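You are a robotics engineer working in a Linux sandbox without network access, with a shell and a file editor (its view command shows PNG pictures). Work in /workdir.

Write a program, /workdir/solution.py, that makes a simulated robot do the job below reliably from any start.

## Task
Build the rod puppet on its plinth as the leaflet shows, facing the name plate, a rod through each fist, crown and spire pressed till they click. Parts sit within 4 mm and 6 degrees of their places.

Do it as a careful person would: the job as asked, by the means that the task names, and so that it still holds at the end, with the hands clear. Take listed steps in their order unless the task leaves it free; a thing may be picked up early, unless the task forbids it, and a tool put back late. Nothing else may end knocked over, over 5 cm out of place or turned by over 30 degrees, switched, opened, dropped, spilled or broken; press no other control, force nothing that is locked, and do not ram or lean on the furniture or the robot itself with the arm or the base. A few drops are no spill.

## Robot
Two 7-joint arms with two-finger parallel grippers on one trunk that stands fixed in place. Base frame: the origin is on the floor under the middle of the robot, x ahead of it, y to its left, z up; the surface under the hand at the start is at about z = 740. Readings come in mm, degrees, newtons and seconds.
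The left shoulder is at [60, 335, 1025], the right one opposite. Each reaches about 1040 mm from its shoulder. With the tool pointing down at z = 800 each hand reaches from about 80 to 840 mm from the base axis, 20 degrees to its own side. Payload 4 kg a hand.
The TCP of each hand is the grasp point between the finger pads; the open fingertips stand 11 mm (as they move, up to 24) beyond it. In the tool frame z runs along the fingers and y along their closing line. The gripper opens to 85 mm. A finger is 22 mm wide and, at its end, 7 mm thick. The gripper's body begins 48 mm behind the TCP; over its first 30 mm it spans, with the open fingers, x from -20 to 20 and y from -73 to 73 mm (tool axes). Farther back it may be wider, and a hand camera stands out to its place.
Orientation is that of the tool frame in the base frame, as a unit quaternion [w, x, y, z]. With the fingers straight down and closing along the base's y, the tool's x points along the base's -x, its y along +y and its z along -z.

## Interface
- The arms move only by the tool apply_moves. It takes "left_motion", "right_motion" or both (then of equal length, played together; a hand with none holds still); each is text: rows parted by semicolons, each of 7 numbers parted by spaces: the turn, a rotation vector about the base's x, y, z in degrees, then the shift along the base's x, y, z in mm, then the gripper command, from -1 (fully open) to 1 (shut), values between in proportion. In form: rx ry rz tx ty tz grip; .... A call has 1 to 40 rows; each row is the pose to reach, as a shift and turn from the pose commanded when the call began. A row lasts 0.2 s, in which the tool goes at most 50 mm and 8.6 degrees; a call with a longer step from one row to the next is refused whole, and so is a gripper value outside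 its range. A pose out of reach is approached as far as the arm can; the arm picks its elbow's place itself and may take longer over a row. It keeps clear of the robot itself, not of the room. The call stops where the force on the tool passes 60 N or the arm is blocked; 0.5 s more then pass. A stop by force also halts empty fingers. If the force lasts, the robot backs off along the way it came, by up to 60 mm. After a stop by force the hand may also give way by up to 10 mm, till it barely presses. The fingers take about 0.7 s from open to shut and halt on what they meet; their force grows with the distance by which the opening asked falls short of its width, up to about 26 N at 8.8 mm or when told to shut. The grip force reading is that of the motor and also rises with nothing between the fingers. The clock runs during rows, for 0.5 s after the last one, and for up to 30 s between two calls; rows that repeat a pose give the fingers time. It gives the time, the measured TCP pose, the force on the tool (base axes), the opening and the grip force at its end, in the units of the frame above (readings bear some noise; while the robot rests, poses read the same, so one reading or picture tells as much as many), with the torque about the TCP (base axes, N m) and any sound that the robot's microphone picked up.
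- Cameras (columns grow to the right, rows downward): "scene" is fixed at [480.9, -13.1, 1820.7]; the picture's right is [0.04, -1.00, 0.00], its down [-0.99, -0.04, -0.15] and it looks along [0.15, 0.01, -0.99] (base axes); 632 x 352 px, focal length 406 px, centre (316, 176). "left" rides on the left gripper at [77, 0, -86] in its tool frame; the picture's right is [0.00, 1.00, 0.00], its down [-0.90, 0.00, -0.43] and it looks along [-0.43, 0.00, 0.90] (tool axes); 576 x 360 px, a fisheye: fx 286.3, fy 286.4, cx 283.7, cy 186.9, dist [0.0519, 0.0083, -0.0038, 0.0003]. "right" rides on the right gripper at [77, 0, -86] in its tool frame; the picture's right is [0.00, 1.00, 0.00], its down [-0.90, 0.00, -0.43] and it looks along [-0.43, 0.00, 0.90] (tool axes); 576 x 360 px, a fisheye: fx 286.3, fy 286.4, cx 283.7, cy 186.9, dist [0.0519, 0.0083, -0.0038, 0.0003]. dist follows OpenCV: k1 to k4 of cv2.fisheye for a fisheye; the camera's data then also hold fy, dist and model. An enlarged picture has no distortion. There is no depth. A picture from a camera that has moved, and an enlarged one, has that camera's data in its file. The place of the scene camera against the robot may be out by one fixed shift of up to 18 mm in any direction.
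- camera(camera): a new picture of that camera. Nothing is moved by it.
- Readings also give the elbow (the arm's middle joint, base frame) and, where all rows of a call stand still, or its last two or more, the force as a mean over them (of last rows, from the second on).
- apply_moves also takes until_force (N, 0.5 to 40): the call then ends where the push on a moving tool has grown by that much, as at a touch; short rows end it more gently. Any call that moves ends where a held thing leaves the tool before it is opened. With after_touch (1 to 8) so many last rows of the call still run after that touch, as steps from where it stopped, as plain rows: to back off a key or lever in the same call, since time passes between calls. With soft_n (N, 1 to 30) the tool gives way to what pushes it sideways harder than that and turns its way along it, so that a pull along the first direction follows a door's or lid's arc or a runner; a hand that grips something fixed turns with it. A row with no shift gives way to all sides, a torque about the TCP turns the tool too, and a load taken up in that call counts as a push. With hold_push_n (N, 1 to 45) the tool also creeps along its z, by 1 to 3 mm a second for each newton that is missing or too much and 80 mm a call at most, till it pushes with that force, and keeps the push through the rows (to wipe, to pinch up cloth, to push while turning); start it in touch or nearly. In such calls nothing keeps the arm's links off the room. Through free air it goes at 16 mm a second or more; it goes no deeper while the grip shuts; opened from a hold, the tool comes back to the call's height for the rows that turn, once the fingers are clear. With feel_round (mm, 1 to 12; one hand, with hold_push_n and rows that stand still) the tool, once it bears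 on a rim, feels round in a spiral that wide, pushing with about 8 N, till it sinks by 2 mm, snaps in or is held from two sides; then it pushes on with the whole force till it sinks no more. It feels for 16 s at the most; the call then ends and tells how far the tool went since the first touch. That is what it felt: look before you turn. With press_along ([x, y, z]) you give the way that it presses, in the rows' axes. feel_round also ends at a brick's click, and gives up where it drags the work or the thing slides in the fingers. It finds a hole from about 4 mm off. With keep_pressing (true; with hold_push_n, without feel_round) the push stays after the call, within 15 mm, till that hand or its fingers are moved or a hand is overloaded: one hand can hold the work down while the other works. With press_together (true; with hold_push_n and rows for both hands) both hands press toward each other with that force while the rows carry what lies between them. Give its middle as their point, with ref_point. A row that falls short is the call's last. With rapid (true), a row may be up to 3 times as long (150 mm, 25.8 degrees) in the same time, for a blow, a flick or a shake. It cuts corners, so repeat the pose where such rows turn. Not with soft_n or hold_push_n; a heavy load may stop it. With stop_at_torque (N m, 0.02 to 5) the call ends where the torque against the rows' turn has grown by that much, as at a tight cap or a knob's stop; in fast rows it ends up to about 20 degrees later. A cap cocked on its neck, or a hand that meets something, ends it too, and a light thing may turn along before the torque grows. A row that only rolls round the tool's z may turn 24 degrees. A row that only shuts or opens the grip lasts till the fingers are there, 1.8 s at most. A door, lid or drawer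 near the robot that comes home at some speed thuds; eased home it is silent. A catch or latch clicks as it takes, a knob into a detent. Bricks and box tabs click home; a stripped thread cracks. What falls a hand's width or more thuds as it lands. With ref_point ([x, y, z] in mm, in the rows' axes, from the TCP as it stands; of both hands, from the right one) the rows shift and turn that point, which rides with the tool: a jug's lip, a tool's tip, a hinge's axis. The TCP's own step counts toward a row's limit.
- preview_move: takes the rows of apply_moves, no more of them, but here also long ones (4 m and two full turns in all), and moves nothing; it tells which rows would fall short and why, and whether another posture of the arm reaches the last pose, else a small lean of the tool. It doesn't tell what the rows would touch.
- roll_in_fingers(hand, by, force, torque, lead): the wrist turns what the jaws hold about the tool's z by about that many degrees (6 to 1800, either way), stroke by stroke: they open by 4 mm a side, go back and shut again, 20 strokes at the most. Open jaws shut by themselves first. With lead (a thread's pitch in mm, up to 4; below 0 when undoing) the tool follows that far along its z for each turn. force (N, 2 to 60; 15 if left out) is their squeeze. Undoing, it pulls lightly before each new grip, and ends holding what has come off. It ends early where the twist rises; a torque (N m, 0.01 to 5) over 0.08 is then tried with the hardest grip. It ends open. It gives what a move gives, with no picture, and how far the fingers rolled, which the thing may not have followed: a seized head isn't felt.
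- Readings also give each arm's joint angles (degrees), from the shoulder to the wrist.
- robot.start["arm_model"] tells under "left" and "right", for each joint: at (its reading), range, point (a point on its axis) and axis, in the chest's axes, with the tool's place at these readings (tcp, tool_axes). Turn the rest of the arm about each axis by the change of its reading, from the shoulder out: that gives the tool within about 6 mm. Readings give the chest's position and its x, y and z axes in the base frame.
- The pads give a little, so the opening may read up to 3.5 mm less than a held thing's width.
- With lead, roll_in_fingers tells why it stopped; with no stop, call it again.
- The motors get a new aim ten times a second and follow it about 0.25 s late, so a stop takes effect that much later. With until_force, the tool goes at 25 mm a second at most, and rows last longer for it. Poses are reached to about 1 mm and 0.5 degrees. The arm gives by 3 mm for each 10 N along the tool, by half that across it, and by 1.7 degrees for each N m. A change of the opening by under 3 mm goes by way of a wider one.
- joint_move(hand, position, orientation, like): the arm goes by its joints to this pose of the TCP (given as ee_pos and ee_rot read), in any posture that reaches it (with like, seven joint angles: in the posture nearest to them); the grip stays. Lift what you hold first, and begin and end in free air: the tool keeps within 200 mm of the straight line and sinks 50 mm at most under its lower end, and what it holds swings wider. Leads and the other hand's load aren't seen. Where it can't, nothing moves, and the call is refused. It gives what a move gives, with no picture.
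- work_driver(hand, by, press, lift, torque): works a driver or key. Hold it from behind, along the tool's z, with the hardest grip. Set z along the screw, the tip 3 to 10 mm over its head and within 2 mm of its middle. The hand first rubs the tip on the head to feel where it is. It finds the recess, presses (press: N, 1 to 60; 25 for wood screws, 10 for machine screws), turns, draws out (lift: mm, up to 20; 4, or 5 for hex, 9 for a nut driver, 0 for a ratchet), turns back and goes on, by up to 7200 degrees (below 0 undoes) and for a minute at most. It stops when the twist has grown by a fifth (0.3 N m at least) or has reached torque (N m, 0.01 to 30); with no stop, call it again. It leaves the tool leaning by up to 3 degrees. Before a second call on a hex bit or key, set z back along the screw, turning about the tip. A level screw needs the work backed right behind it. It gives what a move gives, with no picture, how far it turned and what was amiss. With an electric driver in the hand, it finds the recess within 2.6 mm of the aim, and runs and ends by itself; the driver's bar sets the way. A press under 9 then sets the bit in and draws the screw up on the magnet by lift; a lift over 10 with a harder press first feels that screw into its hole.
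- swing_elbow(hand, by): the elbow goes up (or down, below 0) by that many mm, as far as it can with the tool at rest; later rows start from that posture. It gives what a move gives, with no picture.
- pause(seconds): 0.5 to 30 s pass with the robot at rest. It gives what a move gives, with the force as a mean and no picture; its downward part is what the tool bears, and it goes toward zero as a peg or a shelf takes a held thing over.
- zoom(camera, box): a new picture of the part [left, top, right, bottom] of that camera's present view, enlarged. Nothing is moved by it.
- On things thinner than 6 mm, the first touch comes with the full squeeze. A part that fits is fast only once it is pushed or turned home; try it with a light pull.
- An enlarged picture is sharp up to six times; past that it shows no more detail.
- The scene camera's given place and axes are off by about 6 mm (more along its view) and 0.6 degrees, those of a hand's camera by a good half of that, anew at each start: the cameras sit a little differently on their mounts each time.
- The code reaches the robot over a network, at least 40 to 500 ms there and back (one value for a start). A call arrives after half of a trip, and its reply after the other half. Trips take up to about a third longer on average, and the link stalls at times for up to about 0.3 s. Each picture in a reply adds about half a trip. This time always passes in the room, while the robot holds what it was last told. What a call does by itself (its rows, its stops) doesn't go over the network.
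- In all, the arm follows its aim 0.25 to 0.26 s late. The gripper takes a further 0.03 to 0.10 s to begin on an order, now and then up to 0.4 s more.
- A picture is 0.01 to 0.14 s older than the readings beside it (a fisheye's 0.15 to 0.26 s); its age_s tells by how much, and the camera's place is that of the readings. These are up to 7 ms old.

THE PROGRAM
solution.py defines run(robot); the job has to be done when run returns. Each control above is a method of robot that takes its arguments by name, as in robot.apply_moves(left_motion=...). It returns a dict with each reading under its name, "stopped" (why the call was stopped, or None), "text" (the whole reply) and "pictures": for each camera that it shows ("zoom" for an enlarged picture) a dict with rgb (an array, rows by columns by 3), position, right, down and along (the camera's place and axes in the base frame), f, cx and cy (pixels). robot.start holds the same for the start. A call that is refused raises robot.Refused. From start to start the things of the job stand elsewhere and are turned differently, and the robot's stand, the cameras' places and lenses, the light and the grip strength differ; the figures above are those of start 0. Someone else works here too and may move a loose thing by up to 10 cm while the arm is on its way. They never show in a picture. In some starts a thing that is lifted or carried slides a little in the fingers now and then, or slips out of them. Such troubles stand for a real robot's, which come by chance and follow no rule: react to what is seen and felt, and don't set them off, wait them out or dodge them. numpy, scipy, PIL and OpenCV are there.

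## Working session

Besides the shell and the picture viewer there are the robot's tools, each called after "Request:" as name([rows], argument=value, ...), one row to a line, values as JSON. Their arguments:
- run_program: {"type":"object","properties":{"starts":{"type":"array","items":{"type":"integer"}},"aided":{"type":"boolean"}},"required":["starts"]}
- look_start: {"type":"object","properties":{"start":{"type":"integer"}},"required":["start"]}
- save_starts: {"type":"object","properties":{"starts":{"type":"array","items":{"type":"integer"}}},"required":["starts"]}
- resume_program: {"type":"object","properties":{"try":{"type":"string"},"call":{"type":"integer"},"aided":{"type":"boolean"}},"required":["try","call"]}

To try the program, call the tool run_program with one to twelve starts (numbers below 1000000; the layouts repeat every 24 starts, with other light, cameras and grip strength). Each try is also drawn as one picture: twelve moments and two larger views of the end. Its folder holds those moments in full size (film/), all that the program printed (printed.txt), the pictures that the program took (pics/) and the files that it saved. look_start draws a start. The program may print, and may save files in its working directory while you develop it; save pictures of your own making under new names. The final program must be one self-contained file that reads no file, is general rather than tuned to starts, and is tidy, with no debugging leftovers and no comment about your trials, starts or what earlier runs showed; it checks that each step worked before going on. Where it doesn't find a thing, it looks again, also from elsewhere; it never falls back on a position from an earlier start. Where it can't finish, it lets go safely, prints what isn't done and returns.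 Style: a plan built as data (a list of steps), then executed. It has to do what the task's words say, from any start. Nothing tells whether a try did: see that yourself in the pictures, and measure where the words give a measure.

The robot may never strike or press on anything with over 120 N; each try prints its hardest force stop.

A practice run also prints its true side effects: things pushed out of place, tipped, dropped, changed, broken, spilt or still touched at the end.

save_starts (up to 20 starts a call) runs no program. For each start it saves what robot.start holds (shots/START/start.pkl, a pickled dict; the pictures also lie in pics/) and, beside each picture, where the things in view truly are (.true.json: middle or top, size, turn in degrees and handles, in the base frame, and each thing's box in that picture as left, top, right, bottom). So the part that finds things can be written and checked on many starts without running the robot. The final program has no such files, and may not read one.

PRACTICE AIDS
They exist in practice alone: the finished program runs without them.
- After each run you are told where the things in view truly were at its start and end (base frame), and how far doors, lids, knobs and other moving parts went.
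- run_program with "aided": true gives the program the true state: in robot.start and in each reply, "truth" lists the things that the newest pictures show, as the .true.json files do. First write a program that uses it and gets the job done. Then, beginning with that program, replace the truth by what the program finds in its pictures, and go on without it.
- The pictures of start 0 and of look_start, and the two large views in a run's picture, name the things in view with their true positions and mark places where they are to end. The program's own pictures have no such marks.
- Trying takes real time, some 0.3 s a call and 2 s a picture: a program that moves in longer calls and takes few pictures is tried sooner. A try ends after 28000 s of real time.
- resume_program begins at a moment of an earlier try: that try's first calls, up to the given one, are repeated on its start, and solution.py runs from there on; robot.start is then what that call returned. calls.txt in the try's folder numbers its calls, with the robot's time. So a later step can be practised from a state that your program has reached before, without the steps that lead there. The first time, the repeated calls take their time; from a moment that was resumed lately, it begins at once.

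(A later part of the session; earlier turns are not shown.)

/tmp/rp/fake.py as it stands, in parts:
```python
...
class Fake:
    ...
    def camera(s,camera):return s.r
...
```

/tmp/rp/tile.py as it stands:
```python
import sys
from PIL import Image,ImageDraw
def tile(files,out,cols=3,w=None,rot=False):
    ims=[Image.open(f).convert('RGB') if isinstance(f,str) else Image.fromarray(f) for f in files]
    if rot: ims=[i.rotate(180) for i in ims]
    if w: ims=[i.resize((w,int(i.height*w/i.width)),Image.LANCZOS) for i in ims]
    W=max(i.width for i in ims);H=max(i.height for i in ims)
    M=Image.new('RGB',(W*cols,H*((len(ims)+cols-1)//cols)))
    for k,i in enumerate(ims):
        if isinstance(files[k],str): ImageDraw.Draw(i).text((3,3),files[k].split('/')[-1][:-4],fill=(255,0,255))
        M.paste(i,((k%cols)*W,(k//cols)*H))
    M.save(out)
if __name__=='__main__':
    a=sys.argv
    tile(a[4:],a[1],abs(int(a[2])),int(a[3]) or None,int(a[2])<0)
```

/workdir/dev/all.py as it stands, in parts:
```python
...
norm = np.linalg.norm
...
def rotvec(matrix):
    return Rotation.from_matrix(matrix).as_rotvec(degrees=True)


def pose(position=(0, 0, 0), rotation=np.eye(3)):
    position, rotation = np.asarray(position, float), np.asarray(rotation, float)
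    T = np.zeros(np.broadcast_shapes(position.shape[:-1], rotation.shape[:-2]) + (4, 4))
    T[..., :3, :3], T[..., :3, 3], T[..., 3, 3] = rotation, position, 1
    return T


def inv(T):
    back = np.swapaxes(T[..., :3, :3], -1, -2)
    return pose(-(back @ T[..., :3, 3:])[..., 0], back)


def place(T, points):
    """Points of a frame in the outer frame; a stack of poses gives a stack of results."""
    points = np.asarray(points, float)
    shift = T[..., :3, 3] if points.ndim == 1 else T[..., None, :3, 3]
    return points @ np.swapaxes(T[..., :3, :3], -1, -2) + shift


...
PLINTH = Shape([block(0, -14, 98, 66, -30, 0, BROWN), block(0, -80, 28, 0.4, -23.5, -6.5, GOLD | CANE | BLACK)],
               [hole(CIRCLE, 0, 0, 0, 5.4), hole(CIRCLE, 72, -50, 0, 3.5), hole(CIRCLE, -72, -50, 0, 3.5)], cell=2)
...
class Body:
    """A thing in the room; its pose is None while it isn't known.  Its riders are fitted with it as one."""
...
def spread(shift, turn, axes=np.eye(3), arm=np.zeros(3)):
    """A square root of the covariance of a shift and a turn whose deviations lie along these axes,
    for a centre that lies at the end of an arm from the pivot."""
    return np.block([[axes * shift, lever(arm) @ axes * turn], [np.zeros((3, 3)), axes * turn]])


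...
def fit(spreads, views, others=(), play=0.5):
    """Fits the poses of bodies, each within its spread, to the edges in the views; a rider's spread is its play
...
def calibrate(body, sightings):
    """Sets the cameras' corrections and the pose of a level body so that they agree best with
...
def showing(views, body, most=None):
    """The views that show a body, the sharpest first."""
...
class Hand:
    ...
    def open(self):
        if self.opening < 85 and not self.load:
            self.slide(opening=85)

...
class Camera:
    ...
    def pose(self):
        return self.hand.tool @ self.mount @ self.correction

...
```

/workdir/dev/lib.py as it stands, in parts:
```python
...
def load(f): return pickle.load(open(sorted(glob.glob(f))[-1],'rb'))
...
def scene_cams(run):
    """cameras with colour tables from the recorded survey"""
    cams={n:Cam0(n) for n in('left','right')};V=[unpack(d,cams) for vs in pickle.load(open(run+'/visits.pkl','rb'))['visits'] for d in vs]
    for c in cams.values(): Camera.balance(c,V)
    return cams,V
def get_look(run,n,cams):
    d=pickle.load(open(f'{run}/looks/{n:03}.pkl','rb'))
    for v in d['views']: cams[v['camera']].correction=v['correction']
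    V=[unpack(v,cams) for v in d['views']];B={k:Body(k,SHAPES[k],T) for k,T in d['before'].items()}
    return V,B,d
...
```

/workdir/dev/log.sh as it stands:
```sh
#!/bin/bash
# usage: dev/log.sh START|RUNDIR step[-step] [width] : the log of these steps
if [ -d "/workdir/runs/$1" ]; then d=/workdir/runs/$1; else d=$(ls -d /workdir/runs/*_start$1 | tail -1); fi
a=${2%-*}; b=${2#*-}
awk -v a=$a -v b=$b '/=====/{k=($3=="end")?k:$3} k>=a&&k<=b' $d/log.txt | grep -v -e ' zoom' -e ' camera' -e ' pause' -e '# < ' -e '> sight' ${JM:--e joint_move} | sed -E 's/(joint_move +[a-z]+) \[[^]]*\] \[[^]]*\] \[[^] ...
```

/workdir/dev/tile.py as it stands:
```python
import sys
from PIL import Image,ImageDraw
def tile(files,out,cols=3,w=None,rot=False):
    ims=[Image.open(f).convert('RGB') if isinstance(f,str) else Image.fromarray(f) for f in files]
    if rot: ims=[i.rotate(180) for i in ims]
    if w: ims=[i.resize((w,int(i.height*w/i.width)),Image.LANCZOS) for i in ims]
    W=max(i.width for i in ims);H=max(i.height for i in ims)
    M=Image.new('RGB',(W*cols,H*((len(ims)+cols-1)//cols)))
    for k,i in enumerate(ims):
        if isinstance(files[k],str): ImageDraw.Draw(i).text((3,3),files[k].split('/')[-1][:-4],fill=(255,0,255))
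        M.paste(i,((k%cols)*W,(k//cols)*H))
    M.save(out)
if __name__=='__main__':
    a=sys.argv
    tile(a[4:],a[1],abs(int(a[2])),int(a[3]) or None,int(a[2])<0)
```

```bash
cd /workdir; dev/log.sh 161 12-13 150 | grep -v -e '^[0-9]* [0-9]*s mv' | head -90
```

```text
===== 12 head call 1102 sim 2195 real 2635 cpu 522 mem 502
> pickings head
> watch right
look 82: head m=0.78 L=718 d=[0.8 -0.6 1.1] r=[0.1 0.4 -0.1] E=[0.6 0 1.1] yaw0 tilt 1/0
grasp at [-0 -4 46] z=[0 0.87 -0.5 ] y=[1 -0 -0] w=39.2; world z=[0.83 0.23 -0.51]
> grip left head
> hand_over left
look 83: head m=0.66 L=754 d=[-0.2 1.8 -1.7] r=[-0.4 -0.3 1.6] E=[0.5 1.5 -1.5] yaw+1 tilt 105/104
grasp at [0 0 -15] z=[-0 -0 1] y=[0.5 -0.87 -0 ] w=20.0; world z=[0.08 0.96 -0.25]
> grip right head
> hand_over right
SLID [0.7 -4.6 -0.9] 1 deg
look 84: head m=0.68 L=568 d=[-0.1 -1.5 0.1] r=[0.1 -0.5 -1.5] E=[0.2 -3.2 -1 ] yaw-2 tilt 79/79
grasp at [0 2 48] z=[-0 -0.5 -0.87] y=[1 -0 0] w=39.2; world z=[-0.21 -0.95 0.25]
> grip left head
> fit_part head left
> watch right
> enter head left centre rod
SLID [1 -0.4 2.7] 13 deg
look 85: head m=0.51 L=833 d=[0.4 -0 -0.2] r=[0 -0.9 3.2] E=[0.9 0.2 -1.2] yaw-1 tilt 12/1
look 85: centre rod m=0.69 L=804 d=[2.1 -2.3 -2.4] r=[1.3 0.4 -1.1] E=[2 -1.4 -0.7] tilt 0/0
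look 85: plinth m=0.88 L=390 d=[0.2 0 -2.9] r=[0.1 -0 -0.1] E=[0.9 -1.4 -1.1] yaw+0 tilt 0/0
!! sight Trouble the head can't be made out
> recover
> fit_part head left
> watch right
> enter head left centre rod
look 86: head m=0.51 L=833 d=[-0.2 0.2 0.1] r=[0.1 -0.7 1.4] E=[0.4 -0.2 -1.3] yaw+2 tilt 1/12
look 86: centre rod m=0.68 L=751 d=[1 0 0.5] r=[-0.3 0.1 0.3] E=[1.8 -1.5 -0.6] tilt 0/0
doubt 0.38
look 87: head m=0.45 L=699 d=[-0.5 0.1 0 ] r=[0.4 2 -2.2] E=[0.4 -0.3 -1 ] yaw-1 tilt 2/12
look 87: centre rod m=0.62 L=788 d=[-0.3 0.5 1.2] r=[0.2 0.5 -0.1] E=[1 -0.9 -0.2] tilt 0/0
look 87: plinth m=0.75 L=457 d=[-2.4 1.4 0.1] r=[0.2 0.4 -0.2] E=[-1.3 -0.5 -1.3] yaw+0 tilt 0/0
!! sight Trouble the head can't be made out
> recover
> fit_part head left
> watch right
> enter head left centre rod
SLID [2.5 -1.1 -0.1] 14 deg
look 88: head m=0.67 L=850 d=[-0.8 0.5 0.1] r=[0 0.6 1 ] E=[2 -0.2 -1.1] yaw+2 tilt 13/13
look 88: centre rod m=0.62 L=763 d=[2.1 -0.3 -1.2] r=[-0.2 0.6 1.1] E=[1.8 -0.7 -2.4] tilt 1/0
look 88: plinth m=0.87 L=478 d=[2.2 -1.3 -0.9] r=[-0 0.1 0.2] E=[0.9 -1.8 -2.2] yaw+0 tilt 0/0
doubt 0.84
look 89: head m=0.65 L=758 d=[-0.5 0.4 -0.2] r=[0.3 -0.6 0.5] E=[1.2 0.3 -1.9] yaw+2 tilt 1/1
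look 89: centre rod m=0.60 L=843 d=[-1 0.5 0.1] r=[0.1 -0.7 -0.4] E=[2 -0.9 -2.1] tilt 0/0
doubt 0.40
> settle head left
> check head
look 90: head m=0.77 L=943 d=[-0.2 0.5 -0.3] r=[0.5 -0.5 1.7] E=[1.7 0.7 -2 ] yaw+4 tilt 1/0
look 90: centre rod m=0.63 L=669 d=[-0 -0 0.2] r=[0 0.1 -1.1] E=[1.6 -1 -2.3] tilt 0/0
===== 13 crown call 1218 sim 2410 real 2868 cpu 570 mem 502
> pickings crown
> watch left
look 91: crown m=0.68 L=437 d=[2.1 0.7 -0.5] r=[0.7 0.6 -1.2] E=[1.8 -1.4 -0.9] tilt 1/0
grasp at [2 3 34] z=[-0.14 -0.22 -0.97] y=[0.83 -0.56 -0 ] w=38.7; world z=[-0.13 0.23 -0.96]
> grip right crown
> fit_part crown right
> watch left
> enter crown right head
look 92: crown m=0.50 L=731 d=[-0.2 0.6 -0.5] r=[1.1 2.6 0.5] E=[-1.3 -0.4 -0.3] tilt 3/1
look 92: head m=0.51 L=967 d=[0.5 -2 -1.2] r=[0.9 -0.4 1.7] E=[2.3 -1.8 -3.7] yaw+6 tilt 1/0
!! sight Trouble the crown can't be made out
> recover
> fit_part crown right
> watch left
> enter crown right head
SLID [0.1 -2 -0.3] 3 deg
look 93: crown m=0.49 L=751 d=[0.3 -0.7 -0.3] r=[3 -0.2 0.8] E=[-0.2 -3.3 -0.8] tilt 5/3
look 93: head m=0.50 L=956 d=[1 -2.8 0.4] r=[0.8 -0.1 2 ] E=[2.4 -2.3 -2.2] yaw+8 tilt 1/0
look 93: plinth m=0.93 L=1106 d=[-0.2 -0.3 1.6] r=[0.1 -0.1 0 ] E=[1.2 -0.7 -1 ] yaw+0 tilt 0/0
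!! sight Trouble the crown can't be made out
> recover
> fit_part crown right
> watch left
> enter crown right head
look 94: crown m=0.58 L=661 d=[3 5.1 2.1] r=[1.4 -7.3 0.9] E=[2.4 1.8 1.5] tilt 7/7
look 94: head m=0.72 L=987 d=[0.5 1.5 2.3] r=[-0.6 0.1 -1.8] E=[1.4 1.6 1.3] yaw+6 tilt 1/0
look 94: plinth m=0.93 L=859 d=[-0.4 -0.4 2.3] r=[-0.3 0.1 -0 ] E=[0.8 -1.1 1.3] yaw+0 tilt 0/0
doubt 0.19
look 95: crown m=0.55 L=641 d=[-0.1 0.3 0.2] r=[-3 2.2 -0.1] E=[2.8 1 1.3] tilt 4/9
look 95: head m=0.63 L=750 d=[0.5 0.3 -0.9] r=[-0.3 0.3 -3 ] E=[1.3 0.9 0.4] yaw+3 tilt 0/0
doubt 0.21
look 96: crown m=0.70 L=633 d=[0 -0.1 0.3] r=[-4.6 1.5 -0 ] E=[2.6 1.4 1.9] tilt 5/5
look 96: head m=0.61 L=646 d=[1.2 1 -0.1] r=[0.2 -0.6 1.6] E=[2.4 2 0.7] yaw+5 tilt 1/0
doubt 0.19
look 97: crown m=0.74 L=627 d=[-0 0.8 -0.1] r=[-1.1 0.4 0.6] E=[2 2.3 1.3] tilt 1/1
look 97: head m=0.68 L=671 d=[1.4 0.3 -0.4] r=[-0.9 -1.4 -2.6] E=[3.2 1.8 0.5] yaw+2 tilt 2/0
doubt 0.19
look 98: crown m=0.75 L=629 d=[0.5 0.2 -0.5] r=[-0.4 0.2 0.2] E=[2.7 2.7 1.4] tilt 1/1
look 98: head m=0.58 L=662 d=[0.8 0.7 -0.6] r=[0.4 -0.6 3.4] E=[2.6 2.8 0.1] yaw+5 tilt 1/0
```

```bash
cd /workdir; cat dev/v.py; python3 dev/v.py 028_start161 27 after
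```

```text
# usage: v.py RUN LOOK [before|after] [views]   draws a recorded look
from lib import *
def cams_of(run):
    return scene_cams(run)[0]
def draw(run,n,which='after',pick=None,size=400,out='dev/t.png',cols=4,names=None):
    run=run if '/' in run else (f'runs/{run}' if '_' in run else rundir(run))
    cams={k:Cam0(k) for k in('left','right')}
    for c in cams.values(): c.colour_table=np.full((64,64,64),1023,np.uint16)
    V,B,d=get_look(run,n,cams)
    if which=='after':
        for k,T in d.get('after',{}).items(): B[k].pose=T
    bodies=[B[k] for k in names or d.get('after',{})] if which!='none' else []
    ims=[]
    for v in (V if pick is None else [V[i] for i in pick]):
        v.rgb=(255*(v.rgb/255.)**.7).astype('u1')
        im=overlay(v,bodies,[b for b in B.values() if b not in bodies]);k=size/max(im.shape[:2]);im=cv2.resize(im,None,fx=k,fy=k,interpolation=cv2.INTER_AREA)
        if v.pose[2,1]>0: im=im[::-1,::-1]
        c=np.zeros((size,size,3),'u1');c[:im.shape[0],:im.shape[1]]=im;cv2.putText(c,v.camera.name,(4,14),0,.5,(255,0,255));ims.append(c)
    cols=min(cols,len(ims));ims+=[ims[0]*0]*(-len(ims)%cols)
    cv2.imwrite(out,np.vstack([np.hstack(ims[i:i+cols]) for i in range(0,len(ims),cols)])[...,::-1])
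if __name__=='__main__':
    a=sys.argv;draw(a[1],int(a[2]),a[3] if len(a)>3 else 'after',[int(i) for i in a[4].split(',')] if len(a)>4 else None,size=int(a[5]) if len(a)>5 else 340)
```

```bash
cd /workdir; python3 dev/v.py 028_start161 92 after 0,1,2,3 480; cat src/40_vision.py
```

```text
# ------------------------------------------------------------------------------------------ vision

@dataclass(eq=False)
class Body:
    """A thing in the room; its pose is None while it isn't known.  Its riders are fitted with it as one."""
    name: str
    shape: Shape
    pose: np.ndarray = None
    riders: tuple = ()

    @property
    def group(self):
        return [self, *self.riders]

    @property
    def centre(self):
        return place(self.pose, self.shape.centre)

    def distance(self, points):
        return self.shape.distance((points - self.pose[:3, 3]) @ self.pose[:3, :3])


def camera_pose(picture):
    R = np.stack([picture["right"], picture["down"], picture["along"]], 1)
    return pose(picture["position"], Rotation.from_matrix(R).as_matrix())


def to_pixels(lens, eye, points):
    """Pixel indices of points in a camera with this lens at this pose."""
    T = inv(eye).astype(points.dtype)
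    x, y, z = T[:3, :3] @ points.reshape(-1, 3).T + T[:3, 3:]
    if lens.get("model") == "fisheye":
        r = np.sqrt(x * x + y * y + 1e-12)
        t = np.arctan2(r, z)
        k1, k2, k3, k4 = map(float, lens["dist"])
        s = np.minimum(t, 1.5) ** 2
        scale = t * (1 + s * (k1 + s * (k2 + s * (k3 + s * k4)))) / r
    else:
        scale = 1 / np.maximum(z, 1e-3)
    return np.stack([lens["cx"] - 0.5 + lens["f"] * x * scale,
                     lens["cy"] - 0.5 + lens.get("fy", lens["f"]) * y * scale], -1).reshape(*points.shape[:-1], 2)


# Each colour as a line from its lit to its shaded look: log red/green, log green/blue and log
# brightness, all against those of the table top.
PALETTE = [(BLUE, (0, 0, 0.2), (0.03, 0.03, -0.7)), (WOOD, (0.26, 0.37, 0.55), (0.33, 0.5, -0.4)),
           (RED, (0.55, 0.11, 0.35), (1.0, 0.16, -0.2)), (RED, (0.9, 0.12, -0.9), (1.35, 0.25, -0.3)),
           (GOLD, (0.31, 0.62, 0.45), (0.42, 1.3, 0)), (GOLD, (0.38, 0.8, -0.4), (0.5, 1.3, -0.5)),
           (GREEN, (-0.08, 0.22, -0.1), (-0.28, 0.4, -0.6)), (GREEN, (-0.18, 0.35, -0.8), (0.12, 0.56, -0.9)),
           (WHITE, (0.16, 0.17, 0.75), (0.27, 0.35, -0.15)), (BLACK, (0.17, 0.12, -0.45), (0.22, 0.2, -1.4)),
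           (BROWN, (0.48, 0.3, 0), (0.64, 0.6, -0.4)), (BROWN, (0.55, 0.35, -0.7), (0.7, 0.55, -1.1)),
           (CANE, (0.28, 0.48, 0.4), (0.37, 0.7, -0.5))]


def tone(rgb):
    r, g, b = np.moveaxis(np.log(np.asarray(rgb, np.float32) + 8), -1, 0)
    return np.stack([r - g, g - b, (r + g + b) / 3], -1)


def colour_table(table_tone):
    """For every rgb // 4, the colours that it may be under the light that gives the table this tone."""
    scale = np.array([0.05, 0.07, 0.3], np.float32)
    tones = tone(np.indices((64,) * 3).reshape(3, -1).T * 4 + 1.5) / scale
    misses = []
    for _, lit, shaded in PALETTE:
        logs = (table_tone + np.linspace(lit, shaded, 30)) @ [[2 / 3, -1 / 3, -1 / 3], [1 / 3, 1 / 3, -2 / 3], [1, 1, 1]]
        looks = tone(np.minimum(np.exp(logs) - 8, 254)) / scale
        misses.append(np.sqrt(abs(np.sum(tones ** 2, 1) + np.min(np.sum(looks ** 2, 1)[:, None] - 2 * looks @ tones.T, 0))))
    likely = np.array(misses) < np.minimum(np.min(misses, 0) + 0.7, 5)
    bits = np.array([colour for colour, _, _ in PALETTE], np.uint16)[:, None]
    return (np.bitwise_or.reduce(likely * bits) | np.uint16(SEEN)).reshape(64, 64, 64)


class View:
    """A picture with its camera and the spheres of the robot that stood in its way."""

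    def __init__(self, picture, camera, screens):
        self.lens, self.rgb, self.camera = picture, picture["rgb"], camera
        self.size = np.array(self.rgb.shape[1::-1])
        self.given = camera_pose(picture)
        self.pose = self.given @ camera.correction
        corner = max(angle(self.ray(pixel), self.ray(self.size / 2)) for pixel in (SQUARE + 1) * self.size / 2) + 8
        rays = screens[:, :3] - self.eye
        spans = np.degrees(np.arcsin(np.minimum(screens[:, 3] / norm(rays, axis=1), 1)))
        self.screens = screens[angle(rays, self.ray(self.size / 2)) < corner + spans]

    @property
    def eye(self):
        return self.pose[:3, 3]

    def ray(self, pixel):
        """The rough direction in which a pixel looks."""
        offset = (np.asarray(pixel) - [self.lens["cx"], self.lens["cy"]]) / self.lens["f"]
        depth = norm(offset) / np.tan(norm(offset) + 1e-9) if self.lens.get("model") == "fisheye" else 1
        return self.pose[:3, :3] @ unit([*offset, depth + 1e-9])

    def project(self, points):
        return to_pixels(self.lens, self.pose, points)

    def holds(self, pixels, border=0):
        inside = (pixels >= border) & (pixels <= self.size - 1 - border)
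        return inside[..., 0] & inside[..., 1]

    def table_tones(self):
        spots = np.stack(np.meshgrid(np.arange(520, 880, 12), np.arange(-520, 450, 12), TABLE_Z), -1).reshape(-1, 3)
        pixels = np.rint(self.project(spots)).astype(int)
        columns, rows = pixels[self.holds(pixels)].T
        return tone(self.rgb[rows, columns])

    @cached_property
    def colours(self):
        """The colours that each pixel may be; 0 where the robot covers it."""
        r, g, b = np.moveaxis(cv2.GaussianBlur(self.rgb, (0, 0), 0.7) // 4, -1, 0)
        colours = self.camera.colour_table[r, g, b]
        for x, y, z, radius in self.screens:
            ray = np.array([x, y, z]) - self.eye
            if angle(ray, self.pose[:3, 2]) + math.degrees(radius / norm(ray)) < 80:
                rim = self.project(np.array([x, y, z]) + 1.1 * radius * CIRCLE[::4] @ axes_from(ray, [0.6, 0.48, 0.64]).T[:2])
                cv2.fillConvexPoly(colours, np.rint(rim).astype(np.int32), 0)
        return colours

    def colours_without(self, bodies):
        """The pixels' colours, but 0 where one of these bodies accounts for them.  Wood counts as
        table, as other things may lie on it; the printed leaflet may show any colour."""
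        covered = np.zeros(self.colours.shape, np.uint16)
        for body in bodies:
            for rings, colours in body.shape.solids:
                corners = place(body.pose, rings.reshape(-1, 3))
                own = SEEN if body.shape is LEAFLET else int(np.bitwise_or.reduce(colours, None))
                if body.shape is LEAFLET:
                    corners = place(body.pose, LEAFLET.cloud)
                corners = corners[angle(corners - self.eye, self.pose[:3, 2]) < 70]
                if len(corners) > 2:
                    hull = cv2.convexHull(np.rint(self.project(corners)).astype(np.int32))
                    x, y, width, height = cv2.boundingRect(hull)
                    patch = covered[max(y - 3, 0):max(y + height + 3, 0), max(x - 3, 0):max(x + width + 3, 0)]
                    if patch.size:
                        solid, hull = np.zeros_like(patch), hull - [max(x - 3, 0), max(y - 3, 0)]
                        patch |= cv2.polylines(cv2.fillConvexPoly(solid, hull, own), [hull], True, own, 4)
        wooden = covered & (WOOD | BROWN)
        as_table = self.colours & ~wooden | np.uint16(BLUE) * (self.colours & wooden > 0)
        return as_table * (self.colours & (covered ^ wooden) == 0)


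def sample(image, pixels):
    """The image's values at the nearest pixels; 0 outside."""
    flat = np.clip(pixels, -9, 2000).astype(np.float32).reshape(-1, pixels.shape[-2], 2)
    return np.concatenate([cv2.remap(image, flat[i:i + 30000], None, cv2.INTER_NEAREST)
                           for i in range(0, len(flat), 30000)]).reshape(pixels.shape[:-1])


def hidden(points, eye, bodies, screens, graze=0.1):
    """Which of the points a body or a sphere (x, y, z, radius) hides from the eye."""
    rays, length = unit(eye - points), norm(eye - points, axis=1)
    covered = np.zeros(len(points), bool)
    if len(screens):
        centres = screens[:, :3] - eye
        along = -rays @ centres.T
        covered = np.any((np.sum(centres ** 2, 1) - along ** 2 < screens[:, 3] ** 2)
                         & (along > 0) & (along < length[:, None] + 0.5 * screens[:, 3]), 1)
    for body in bodies:
        centre, reach = body.centre - eye, body.shape.radius + graze
        along = length + rays @ centre
        live = np.flatnonzero(~covered & (along > -reach) & (centre @ centre - (rays @ centre) ** 2 < reach ** 2))
        gone = np.maximum(along[live] - reach, 0)
        while len(live):
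            free = body.distance(points[live] + gone[:, None] * rays[live])
            hit = free < graze
            covered[live[hit]] = True
            gone = gone + np.maximum(free, 0.7 * body.shape.cell)
            on = ~hit & (gone < np.minimum(along[live] + reach, length[live]))
            live, gone = live[on], gone[on]
    return covered


def outline(body, view, bodies, count=350):
    """Points on the edges of a body that show in a view, their outward normals across the line of
    sight, their colours, and the length of edge that each stands for."""
    middle, run, n1, n2, line, colour = body.shape.edges
    sight = unit(place(inv(body.pose), view.eye) - middle)
    a, b = np.einsum("ij,ij->i", n1, sight), np.einsum("ij,ij->i", n2, sight)
    rim = a * b < 0
    pick = np.flatnonzero(rim | line & (np.minimum(a, b) > 0.02))
    pick = pick[view.holds(view.project(place(body.pose, middle[pick])), 4)]
    if len(pick) < 5:
        return (), (), (), 0
    length = np.cumsum(norm(np.cross(run[pick], sight[pick]), axis=1))
    pick = pick[np.unique(np.searchsorted(length, (np.arange(count) + 0.5) * length[-1] / count))]
    outward = unit(n1[pick] + n2[pick])
    across = unit(np.cross(run[pick], sight[pick]))
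    across *= np.where(np.sum(across * outward, 1) < 0, -1, 1)[:, None]
    off = np.where(rim[pick, None], across, outward + 0.5 * sight[pick]) * 1.5 * body.shape.cell
    seen = pick[keep := ~hidden(place(body.pose, middle[pick] + off), view.eye, bodies, view.screens)]
    return (place(body.pose, middle[seen]), across[keep] @ body.pose[:3, :3].T,
            np.where(rim[seen], colour[seen], 0), length[-1] / len(pick))


GAMMA = 1.8
LIGHT = (np.arange(256, dtype=np.float32) / 255) ** GAMMA


def smooth(rows, width):
    return cv2.GaussianBlur(rows, (2 * math.ceil(2.5 * width) + 1, 1), width, borderType=cv2.BORDER_REPLICATE)


class Probe:
    """The edge strengths of a picture along short lines across a body's outline."""
    SAMPLES = 81

    def __init__(self, body, view, bodies, reach):
        self.points, self.normals, colours, self.piece = outline(body, view, bodies)
        if not len(self.points):
            return
        self.pixels, self.rim = view.project(self.points), colours > 0
        self.across = view.project(self.points + self.normals) - self.pixels
        run = unit(view.project(self.points + np.cross(self.normals, unit(view.eye - self.points))) - self.pixels)
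        pixel = 1 / np.median(norm(self.across, axis=1))
        self.blur = max(0.15, 0.8 * pixel)
        self.offsets = np.linspace(-1, 1, self.SAMPLES) * (max(reach, 4 * self.blur) + 3 * self.blur)
        self.step = self.offsets[1] - self.offsets[0]
        lines = self.pixels[:, None] + self.offsets[:, None] * self.across[:, None]
        light = sum(LIGHT[cv2.remap(view.rgb, (lines + k * run[:, None]).astype(np.float32), None, cv2.INTER_LINEAR,
                                    borderMode=cv2.BORDER_REPLICATE)] for k in (-2.2, -0.7, 0.7, 2.2)) / 4
        width = max(1.2 * pixel / self.step, 0.8)
        slope = np.gradient(smooth(light, width), axis=1) * 2.5 * math.hypot(width, 0.9 * pixel / self.step)
        r, g, b = np.moveaxis(slope / (GAMMA * (smooth(light, 4 * width) + 0.05)), -1, 0)
        self.slope = np.sqrt(((r + g + b) / 3) ** 2 + 0.45 * ((r - g) ** 2 + (g - b) ** 2 + (b - r) ** 2))
        self.strength = self.slope / (self.slope + 0.12)
        own = (sample(view.colours, lines) & colours[:, None] > 0).astype(np.float32)
        span = max(1, round(1.5 * self.blur / self.step))
        own = np.pad(ndimage.uniform_filter1d(own, 2 * span + 1, axis=1), ((0, 0), (2 * span, 2 * span)), "edge")
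        within, without = own[:, :self.SAMPLES], own[:, -self.SAMPLES:]
        self.fitting = np.where(colours[:, None] > 0, 0.25 + 0.75 * within * (1 - 0.5 * without), 0.7)

    def levers(self, about):
        """How far each point moves along its normal for a shift (mm) and a turn (degrees)."""
        return np.c_[self.normals, np.radians(np.cross(self.points - about, self.normals))]

    def peaks(self, width):
        """For each line the offset and strength of the likeliest edge."""
        s = self.slope
        is_peak = (s[:, 1:-1] >= s[:, :-2]) & (s[:, 1:-1] > s[:, 2:])
        merit = is_peak * (self.strength * self.fitting)[:, 1:-1] / (1 + (self.offsets[1:-1] / width) ** 2)
        rows, k = np.arange(len(s)), merit.argmax(1) + 1
        a, b, c = s[rows, k - 1], s[rows, k], s[rows, k + 1]
        offset = self.offsets[k] + self.step * np.clip((a - c) / (2 * np.minimum(a - 2 * b + c, -1e-9)), -1, 1)
        trust = np.clip((b - 0.025) / 0.1, 0, 1) * np.minimum(1.6 * self.fitting[rows, k], 1)
        return offset, trust * is_peak[rows, k - 1]


@dataclass
class Fit:
    """How well a fitted body matches the pictures: the share of its outline that lies on edges, the
    length of outline in sight, and the information on its shift and turn about its centre.  'errors'
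    are its rows of a square root of the covariance of all that was fitted together."""
    match: float
    length: float
    information: np.ndarray
    errors: np.ndarray
    centre: np.ndarray

    def errors_at(self, point):
        return self.errors[:3] + lever(point - self.centre) @ self.errors[3:]


def lever(arm):
    """The matrix that tells how a small turn moves the end of an arm."""
    return np.radians(np.cross(np.eye(3), arm)).T


def nudged(T, change, about):
    return shifted(turned(T, change[3:], about), change[:3])


def nudge(movers, change, about):
    for mover in movers:
        mover.pose = nudged(mover.pose, change, about)


def spread(shift, turn, axes=np.eye(3), arm=np.zeros(3)):
    """A square root of the covariance of a shift and a turn whose deviations lie along these axes,
    for a centre that lies at the end of an arm from the pivot."""
    return np.block([[axes * shift, lever(arm) @ axes * turn], [np.zeros((3, 3)), axes * turn]])


def coarse_fit(pairs, everything, root, rng, opposed=()):
    """The shift and turn within a spread by which outlines gather the most edge, and how much.  Each pair is
    a body and a view in which it moves; in the opposed ones it is the view that moves."""
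    first = [*pairs, *opposed][0][0]
    reach = 2.5 * (norm(root[:3], 2) + 0.012 * first.shape.radius * norm(root[3:], 2))
    reach = float(np.clip(reach, 2, 6 + 6 * first.shape.cell))
    probes = {p: sign for sign, some in ((1, pairs), (-1, opposed)) for pair in some
              if len((p := Probe(*pair, everything, reach)).points)}
    if not probes:
        return np.zeros(6), 0.0
    levers = np.vstack([sign * p.levers(first.centre) / p.step for p, sign in probes.items()]) @ root
    strength = np.vstack([p.strength * p.fitting for p in probes])
    strength -= strength.mean(1, keepdims=True)
    strength[:, [0, -1]] = 0
    rows = np.arange(len(levers))[::max(1, len(levers) // 300)]
    tries = rng.normal(size=(1500, 6)) * rng.uniform(0.1, 1.2, (1500, 1))
    for blur, jitter in ((4, 0.35), (3, 0.2), (2, 0.1), (1, 0.05), (0.7, 0)):
        columns = np.clip(tries @ levers[rows].T + Probe.SAMPLES / 2, 0, Probe.SAMPLES - 1).astype(int)
        soft = smooth(ndimage.maximum_filter1d(strength[rows], int(blur + 1), axis=1), blur)
        score = soft[np.arange(len(rows)), columns].mean(1) - max(0.002, 0.8 / len(levers)) * np.sum(tries ** 2, 1)
        best = tries[np.argsort(-score)[:25]]
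        tries = np.vstack([best, np.repeat(best, 30, 0) + jitter * rng.normal(size=(750, 6))])
    return root @ best[0], score.max()


class Station:
    """The views that a camera took from one place, and the load that was in its hand."""

    def __init__(self, views, bodies):
        load = views[0].camera.hand.load
        self.views, self.loads = views, [b for b in bodies if load and b.name == load.name]
        self.group = self.views + self.loads

    @property
    def centre(self):
        return self.views[0].eye

    @classmethod
    def all_of(cls, views, bodies):
        groups = {}
        for view in views:
            groups.setdefault(next((first for first in groups if norm(first.eye - view.eye) < 2), view), []).append(view)
        return [cls(group, bodies) for group in groups.values()]


def fit(spreads, views, others=(), play=0.5):
    """Fits the poses of bodies, each within its spread, to the edges in the views; a rider's spread is its play
    on its carrier.  Every camera may be out of place by about the play, together with its hand's load, and every
    outline may be swollen by about the blur.  If a load is among the bodies, all end as seen from its hand."""
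    bodies, rng = list(spreads), np.random.default_rng(0)
    members = list(dict.fromkeys(member for body in bodies for member in body.group))
    everything = [*members, *(b for b in others if b not in members)]
    stations, starts = Station.all_of(views, bodies), [view.pose for view in views]
    roots = {**spreads, **{station: spread(play, 0.14 * play) for station in stations}}
    own = dict(zip(roots, np.eye(6 * len(roots)).reshape(len(roots), 6, -1)))
    holders = {load: station for station in stations for load in station.loads}
    carriers = {**{rider: body for body in bodies for rider in body.riders}, **holders}
    drift = np.zeros(6 * len(roots))

    def move(mover, change):
        nudge(mover.group, change, mover.centre)
        drift[:] += change @ own[mover]

    def motion(body):
        """How a body moves with all the unknowns."""
        carrier = carriers.get(body)
        return own[body] + (spread(1, 1, arm=body.centre - carrier.centre) @ motion(carrier) if carrier else 0)

    for share, mover in itertools.product((1, 0.35), sorted(roots, key=lambda mover: mover in holders)):
        if mover in spreads:
            move(mover, coarse_fit(list(itertools.product(mover.group, views)), everything, roots[mover] * share, rng)[0])
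        elif play > 1 and len(stations) > 1:
            carried = [(load, view) for load in mover.loads for view in views if view not in mover.views]
            passed = [(member, view) for member in members for view in mover.views if member not in mover.loads]
            move(mover, coarse_fit(carried, everything, spread(play * share, 0), rng, passed)[0])
    prior = sum(own[mover].T @ np.linalg.inv(root @ root.T) @ own[mover] for mover, root in roots.items())
    for width in (1.0, 0.6, 0.4, 0.3):
        H, g, tally = prior.copy(), -prior @ drift, {body: np.zeros(2) for body in bodies}
        for body, station in itertools.product(bodies, stations):
            for member, view in itertools.product([body, *(b for b in body.riders if b not in spreads)], station.views):
                probe = Probe(member, view, everything, 3 * width)
                if len(probe.points):
                    tolerance = max(width, 1.5 * probe.blur)
                    offset, trust = probe.peaks(tolerance)
                    J = probe.levers(body.centre) @ motion(body) - probe.levers(station.centre) @ own[station]
                    weight = trust / (1 + (offset / tolerance) ** 2) ** 2 * probe.piece / 6 / probe.blur ** 2
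                    swell, firmness = weight * probe.rim, weight @ probe.rim + probe.blur ** -2
                    H += J.T @ (J * weight[:, None]) - np.outer(swell @ J, swell @ J) / firmness
                    g += J.T @ (offset * weight) - (swell @ J) * (swell @ offset) / firmness
                    tally[body] += probe.piece * np.array([trust @ (abs(offset) < 0.3 + 1.5 * probe.blur), len(trust)])
        for mover, change in zip(roots, np.linalg.solve(H, g).reshape(-1, 6)):
            move(mover, change)
    for station in holders.values():
        back = starts[views.index(station.views[0])] @ inv(station.views[0].pose)
        for member in members:
            member.pose = back @ member.pose
    for view, start in zip(views, starts):
        view.pose = start
    errors = np.linalg.cholesky(np.linalg.inv(H))
    return {body: Fit(on_edges / max(length, 1e-9), length, own[body] @ H @ own[body].T, motion(body) @ errors, body.centre)
            for body, (on_edges, length) in tally.items()}


def calibrate(body, sightings):
    """Sets the cameras' corrections and the pose of a level body so that they agree best with
    sightings, each a view and the pose and fit that the body had in that view alone."""
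    cameras = list(dict.fromkeys(view.camera for view, _, _ in sightings))
    sigmas = np.r_[100, 100, 1.5, 0.1, 0.1, 30, np.tile(np.repeat([4, 0.5], 3), len(cameras))]
    prior = np.r_[0, 0, TABLE_Z - body.shape.low[2] - body.pose[2, 3], swing(body.pose[:3, 2], Z), np.concatenate(
        [np.r_[-c.correction[:3, 3], -rotvec(c.correction[:3, :3])] for c in cameras])]
    rows = []
    for view, seen, found in sightings:
        J, R, sight = np.zeros((6, len(sigmas))), view.pose[:3, :3], body.centre - view.eye
        k = 6 + 6 * cameras.index(view.camera)
        J[:, :6], J[:, k:k + 6] = np.eye(6), -spread(1, 1, R, sight)
        miss = np.r_[place(seen, body.shape.centre) - body.centre, rotvec(seen[:3, :3] @ body.pose[:3, :3].T)]
        bias = spread(norm(sight) * np.array([5e-4, 5e-4, 3e-3]), [0.4, 0.4, 0.06], axes_from(sight, R[:, 1]))
        rows.append((J, miss, np.linalg.inv(np.linalg.inv(found.information) + bias @ bias.T)))
    change, trust = None, np.ones(len(rows))
    for _ in range(6):
        H = np.diag(sigmas ** -2.0) + sum(t * J.T @ W @ J for t, (J, _, W) in zip(trust, rows))
        change = np.linalg.solve(H, prior / sigmas ** 2 + sum(t * J.T @ W @ miss for t, (J, miss, W) in zip(trust, rows)))
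        trust = np.array([1 / (1 + (J @ change - miss) @ W @ (J @ change - miss) / 12) for J, miss, W in rows])
    body.pose = nudged(body.pose, change[:6], body.centre)
    for camera, own in zip(cameras, change[6:].reshape(-1, 6)):
        camera.correction = camera.correction @ pose(own[:3], rot(own[3:]))
```

View /workdir/dev/t.png

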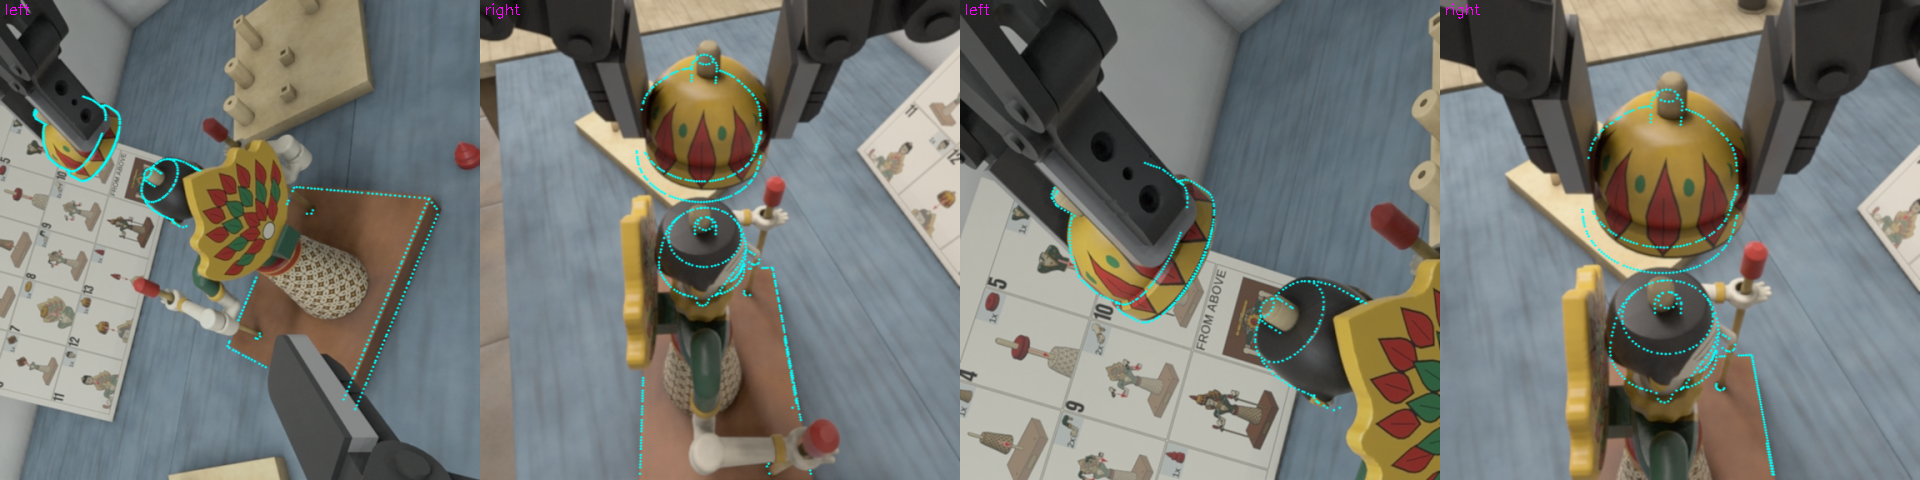

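```bash
cd /workdir; cat dev/lib.py | head -80; ls dev/*.py | tr '\n' ' '; grep -il calib dev/*.py
```

```text
import os;os.environ["OMP_NUM_THREADS"]=os.environ["OPENBLAS_NUM_THREADS"]="1"
import glob,pickle,time,sys,json
sys.path.insert(0,'/workdir/dev')
from tile import tile
exec(compile(''.join(open(f).read() for f in sorted(glob.glob(os.environ.get('SRC','/workdir/src')+'/*.py'))),'/workdir/dev/all.py','exec'))
open('/workdir/dev/all.py','w').write(''.join(open(f).read() for f in sorted(glob.glob(os.environ.get('SRC','/workdir/src')+'/*.py'))))
def load(f): return pickle.load(open(sorted(glob.glob(f))[-1],'rb'))
def overlay(view,bodies,others=(),s=1,rot180=False,crop=None):
    im=cv2.resize(view.rgb,None,fx=s,fy=s,interpolation=cv2.INTER_CUBIC)
    for b in bodies:
        P=outline(b,view,[*bodies,*others],count=300)[0]
        if not len(P): continue
        for u,v in (view.project(P)+.5)*s-.5:
            if 0<=u<im.shape[1] and 0<=v<im.shape[0]: cv2.circle(im,(int(u*16),int(v*16)),14,(0,255,255),-1,cv2.LINE_AA,4)
    return np.ascontiguousarray(im[::-1,::-1]) if rot180 else im
class Cam0:
    def __init__(s,name,c=np.eye(4)): s.name=name;s.correction=c;s.hand=name!='scene'
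def unpack(d,cams=None):
    p=dict(d['picture']);p['rgb']=cv2.imdecode(p['rgb'],1)
    c=cams[d['camera']] if cams else Cam0(d['camera'],d['correction'])
    v=View(p,c,d['screens'].astype(float));v.tag=d.get('tag');v.truth=d.get('truth');v.d=d;return v
def survey(s):
    cams={n:Cam0(n) for n in('left','right','scene')}
    V=[unpack(d,cams) for d in load(f'runs/*_start{s}/survey.pkl')['views']]
    for c in cams.values(): Camera.balance(c,V)
    return V,cams

NAMES={'puppet plinth':'PLINTH','centre rod':'CENTRE_ROD','carved skirt':'SKIRT','carved belt':'BELT','painted torso':'TORSO','gilt back wing':'WING','gilt collar':'COLLAR','white-faced head':'HEAD','upper arm':'UPPER_ARM','forearm':'FOREARM','hand rod':'HAND_ROD','gilt crown':'CROWN','crown spire':'SPIRE'}
def true_list(V):
    seen={}
    for v in V:
        for x in v.truth or []:
            if x['name'] in NAMES: seen[x['name']+str(x['centre'])]=x
    return list(seen.values())
def true_body(x):
    S=globals()[NAMES[x['name']]];R=rot(Z*(x['yaw']+(0 if x['name']=='upper armX' else 0)))
    return Body(x['name'],S,pose(np.array(x['centre'])-R@S.centre,R))
SURV=[0,3,9,10,12,14,15,17,19]
np.set_printoptions(suppress=True,linewidth=200,precision=2)
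def whiskers(view,bodies,others=(),s=2,gain=10,size=None,rot180=False,gam=.75):
    """residuals drawn gain times too long"""
    im=cv2.resize((255*(view.rgb/255.)**gam).astype('u1'),None,fx=s,fy=s,interpolation=cv2.INTER_CUBIC);allp=[]
    for b in bodies:
        p=Probe(b,view,[*bodies,*others],1.5)
        if not len(p.points): continue
        o,t=p.peaks(.6);allp.append(p.pixels)
        for a,c,w in list(zip((p.pixels+.5)*s-.5,p.across*o[:,None]*s*gain,t))[::2]:
            A=tuple((a*16).astype(int).tolist())
            if w>.3 and gain: cv2.line(im,A,tuple(((a+c)*16).astype(int).tolist()),(255,0,255),1,cv2.LINE_AA,4)
            cv2.circle(im,A,16,(0,255,255) if w>.3 else (255,0,0),-1,cv2.LINE_AA,4)
    if allp:
        q=np.vstack(allp)*s;m=(q.min(0)+q.max(0))/2;h=max(q.max(0)-q.min(0))/2*1.15+6
        im=cv2.getRectSubPix(im,(int(2*h),int(2*h)),tuple(m.tolist()))
    if size: im=cv2.resize(im,(size,size),interpolation=cv2.INTER_AREA)
    return np.ascontiguousarray(im[::-1,::-1]) if rot180 else im
def survey2(s):
    V,cams=survey(s);d=pickle.load(open('/workdir/dev/survey_poses.pkl','rb'))[s]
    for n,c in cams.items(): c.correction=d['cams'][n]
    for v in V: v.pose=v.given@v.camera.correction
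    return V,cams,[Body(n,globals()[NAMES[n]],T) for n,T in d['bodies']]
from scipy.optimize import least_squares
def triangulate(views,pix,x0=(800,0,800)):
    return least_squares(lambda P:np.concatenate([v.project(P)-np.array(p) for v,p in zip(views,pix)]),np.array(x0,float)).x
def true_trays(T):
    g=lambda n:[x for x in T if x['name']==n]
    r=g('centre rod')[0];R=rot(Z*r['yaw']);a=Body('body tray',BODY_TRAY,pose(np.r_[r['centre'][:2],740]-R@[85,42,0],R))
    h=g('hand rod');R=rot(Z*h[0]['yaw']);c=np.mean([x['centre'][:2] for x in h],0)
    return [a,Body('limb tray',LIMB_TRAY,pose(np.r_[c,740]-R@[-52.5,62,0],R))]

def label_image(c):
    col={BLUE:(0,90,255),WOOD:(255,170,110),RED:(255,0,0),GOLD:(255,255,0),GREEN:(0,200,0),WHITE:(255,255,255),BLACK:(20,20,20),BROWN:(120,50,0),CANE:(255,0,255)}
    im=np.zeros(c.shape+(3,));n=np.zeros(c.shape+(1,))
    for k,v in col.items(): m=c&k>0;im[m]+=v;n[m]+=1
    im=im/np.maximum(n,1);im[n[...,0]==0]=(0,255,255);im[c==0]=128;return im.astype('u1')
def rundir(s): return sorted(glob.glob(f'/workdir/runs/*_start{s}'))[-1]
SHAPES={**{s.name:s.shape for s in PLAN},'plinth':PLINTH,'leaflet':LEAFLET,'limb tray':LIMB_TRAY,'body tray':BODY_TRAY}
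def scene_cams(run):
    """cameras with colour tables from the recorded survey"""
    cams={n:Cam0(n) for n in('left','right')};V=[unpack(d,cams) for vs in pickle.load(open(run+'/visits.pkl','rb'))['visits'] for d in vs]
    for c in cams.values(): Camera.balance(c,V)
dev/all.py dev/arms.py dev/base.py dev/bench.py dev/bslid.py dev/bsum.py dev/c1.py dev/c2.py dev/c3.py dev/collect_base.py dev/collect_survey.py dev/common.py dev/ed.py dev/exp1.py dev/exp1r.py dev/fake.py dev/g.py dev/grips.py dev/gstat.py dev/hist.py dev/kin_test.py dev/lib.py dev/m1.py dev/m2.py dev/mont.py dev/ortho.py dev/real.py dev/rect.py dev/refine.py dev/replay.py dev/routes.py dev/scatter.py dev/seek.py dev/show_parts.py dev/showpart.py dev/smoke.py dev/smoke2.py dev/sv.py dev/sve.py dev/t.py dev/t1.py dev/t10.py dev/t11.py dev/t12.py dev/t13.py dev/t14.py dev/t15.py dev/t16.py dev/t17.py dev/t18.py dev/t19.py dev/t2.py dev/t20.py dev/t21.py dev/t22.py dev/t23.py dev/t24.py dev/t25.py dev/t26.py dev/t27.py dev/t28.py dev/t29.py dev/t3.py dev/t30.py dev/t31.py dev/t32.py dev/t33.py dev/t34.py dev/t35.py dev/t36.py dev/t37.py dev/t38.py dev/t39.py dev/t4.py dev/t40.py dev/t41.py dev/t42.py dev/t43.py dev/t44.py dev/t45.py dev/t46.py dev/t47.py dev/t5.py dev/t6.py dev/t7.py dev/t8.py dev/t9.py dev/tail.py dev/tile.py dev/track.py dev/v.py dev/all.py
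dev/t3.py
dev/t4.py
```

```bash
cd /workdir; sed -n 80,140p dev/lib.py; cat dev/t4.py | head -40; python3 - <<'E'
import pickle
d=pickle.load(open('/workdir/runs/028_start161/looks/092.pkl','rb'))
print(d['truth'][0]); print(d['views'][0]['picture'].keys()); print([ (v['camera'],v['picture'].get('age_s')) for v in d['views']])
E
```

```text
    for c in cams.values(): Camera.balance(c,V)
    return cams,V
def get_look(run,n,cams):
    d=pickle.load(open(f'{run}/looks/{n:03}.pkl','rb'))
    for v in d['views']: cams[v['camera']].correction=v['correction']
    V=[unpack(v,cams) for v in d['views']];B={k:Body(k,SHAPES[k],T) for k,T in d['before'].items()}
    return V,B,d
def rectify(view,T,u=X,v=Z,o=(0,0,0),box=(-50,50,-16,96),k=7,grid=10,body=None,gam=.8):
    """the view on a plane of a frame, with a mm grid"""
    a,b=np.meshgrid(np.arange(box[0],box[1],1/k),np.arange(box[3],box[2],-1/k));P=place(T,(np.array(o)+a[...,None]*u+b[...,None]*v).reshape(-1,3))
    im=cv2.remap((255*(view.rgb/255.)**gam).astype('u1'),view.project(P).reshape(*a.shape,2).astype('f4'),None,cv2.INTER_CUBIC);g=im.copy()
    for x in range(-300,300,grid):
        c=int((x-box[0])*k);cv2.line(g,(c,0),(c,9999),(255,255,255),1);cv2.putText(im,str(x),(c+2,12),0,.4,(255,0,255))
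        c=int((box[3]-x)*k);cv2.line(g,(0,c),(9999,c),(255,255,255),1);cv2.putText(im,str(x),(2,c-2),0,.4,(255,0,255))
    im=cv2.addWeighted(im,.75,g,.25,0)
    if body is not None:
        P=outline(body,view,[body])[0];e=place(inv(T),view.eye)-o;P=place(inv(T),P)-o;n=np.cross(u,v);P=e+(P-e)*((e@n)/((e-P)@n))[:,None]
        for x,y in zip((P@u-box[0])*k,(box[3]-P@v)*k): cv2.circle(im,(int(x*16),int(y*16)),16,(0,255,255),-1,cv2.LINE_AA,4)
    return im
# calibrates the survey data with the truth's help and stores bodies' poses
from lib import *
out={}
for s in SURV:
    V,cams=survey(s);T=true_list(V);B=[true_body(x) for x in T if x['tilt']<5]
    P=next(b for b in B if 'plinth' in b.name)
    for it in range(3):
        sight=[]
        for v in V:
            v.pose=v.given@v.camera.correction
            if not v.tag.startswith(('mid','tile1','full')): continue
            b=Body('p',PLINTH,P.pose);o=[x for x in B if x is not P]
            if it==0 and v.camera.name=='scene':
                for k in range(2): fit({b:spread([9,9,7],[.7,.7,.7])},[v],o)
            k=[4,1.5,1][it];f=fit({b:spread([k]*3,[k/4]*3)},[v],o)[b]
            sight.append((P,v,b.pose,f))
        tr=calibrate(sight)
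    for v in V: v.pose=v.given@v.camera.correction
    Z_=[v for v in V if not v.tag.startswith('full')];d=[]
    for b in B:
        c=b.centre;f=fit({b:spread([1,1,.7],[.5,.5,1.5])},Z_,B)[b];d.append((b.centre-c,f.match))
    print(s,tr.round(1),np.array([x[0] for x in d]).mean(0),np.array([x[0] for x in d]).std(0),np.array([x[1] for x in d]),flush=True)
    out[s]=dict(cams={n:c.correction for n,c in cams.items()},bodies=[(b.name,b.pose) for b in B])
pickle.dump(out,open('dev/survey_poses.pkl','wb'))
{'name': 'puppet plinth', 'centre': [666.0, -60.0, 755.0], 'size': [196.0, 132.0, 30.0], 'yaw': 64.0, 'tilt': 0, 'foot_top_z': [740.0, 770.0]}
dict_keys(['position', 'right', 'down', 'along', 'f', 'cx', 'cy', 'age_s', 'rgb'])
[('left', 0.25), ('right', 0.172), ('left', 0.245), ('right', 0.19)]
```

```bash
cd /workdir; cat > dev/cal.py <<'E'
# calibrates anew from all looks of a run
from lib import *
run='runs/'+sys.argv[1];cams,SV=scene_cams(run)
sight=[];seen=[]
files=sorted(glob.glob(run+'/looks/*.pkl'))
for f in files:
    n=int(f[-7:-4]);V,B,d=get_look(run,n,cams)
    if 'after' not in d or 'plinth' not in d['after']: continue
    for k,T in d['after'].items(): B[k].pose=T
    P=B['plinth'];o=[b for b in B.values() if b is not P]
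    for v in V:
        if any(norm(v.eye-e)<2 for e in seen) or not showing([v],P): continue
        b=Body('p',PLINTH,P.pose);fd=fit({b:spread([2.5]*3,[.6]*3)},[v],o)[b]
        if fd.length>150 and fd.match>.6: seen.append(v.eye);sight.append((v,b.pose,fd,n))
used={k:c.correction.copy() for k,c in cams.items()}
tp=[x for x in d['truth'] if 'plinth' in x['name']][0]
def show(C): return np.r_[C[:3,3],rotvec(C[:3,:3])]
P=Body('p',PLINTH,P.pose)
calibrate(P,[s[:3] for s in sight])
print(sys.argv[1],len(sight),'plinth err',P.centre-tp['centre'])
for k,c in cams.items():
    D=inv(used[k])@c.correction;tip=inv(pose([77,0,-86],np.array([[0,1,0],[-.9,0,-.43],[-.43,0,.9]]).T))[:3,3]
    print('  ',k,'used',show(used[k]),'new',show(c.correction),' at tcp',place(D,tip)-tip,'at 300',place(D,300*Z)-300*Z)
if len(sys.argv)>2:
  for v,T,fd,n in sight:
    new=v.given@v.camera.correction;T2=new@inv(v.pose)@T
    print(n,v.camera.name,f'{fd.match:.2f} {fd.length:.0f}',v.pose[:3,:3].T@(place(T,PLINTH.centre)-P.centre),v.pose[:3,:3].T@(place(T2,PLINTH.centre)-P.centre),round(norm(v.eye-P.centre)))
E
python3 dev/cal.py 028_start161 x
```

```text
Traceback (most recent call last):
  File "/workdir/dev/cal.py", line 13, in <module>
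    b=Body('p',PLINTH,P.pose);fd=fit({b:spread([2.5]*3,[.6]*3)},[v],o)[b]
                                 ~~~^^^^^^^^^^^^^^^^^^^^^^^^^^^^^^^^^^
  File "/workdir/dev/all.py", line 799, in fit
    stations, starts = Station.all_of(views, bodies), [view.pose for view in views]
                       ~~~~~~~~~~~~~~^^^^^^^^^^^^^^^
  File "/workdir/dev/all.py", line 789, in all_of
    return [cls(group, bodies) for group in groups.values()]
            ~~~^^^^^^^^^^^^^^^
  File "/workdir/dev/all.py", line 776, in __init__
    load = views[0].camera.hand.load
           ^^^^^^^^^^^^^^^^^^^^^^^^^
AttributeError: 'bool' object has no attribute 'load'
```

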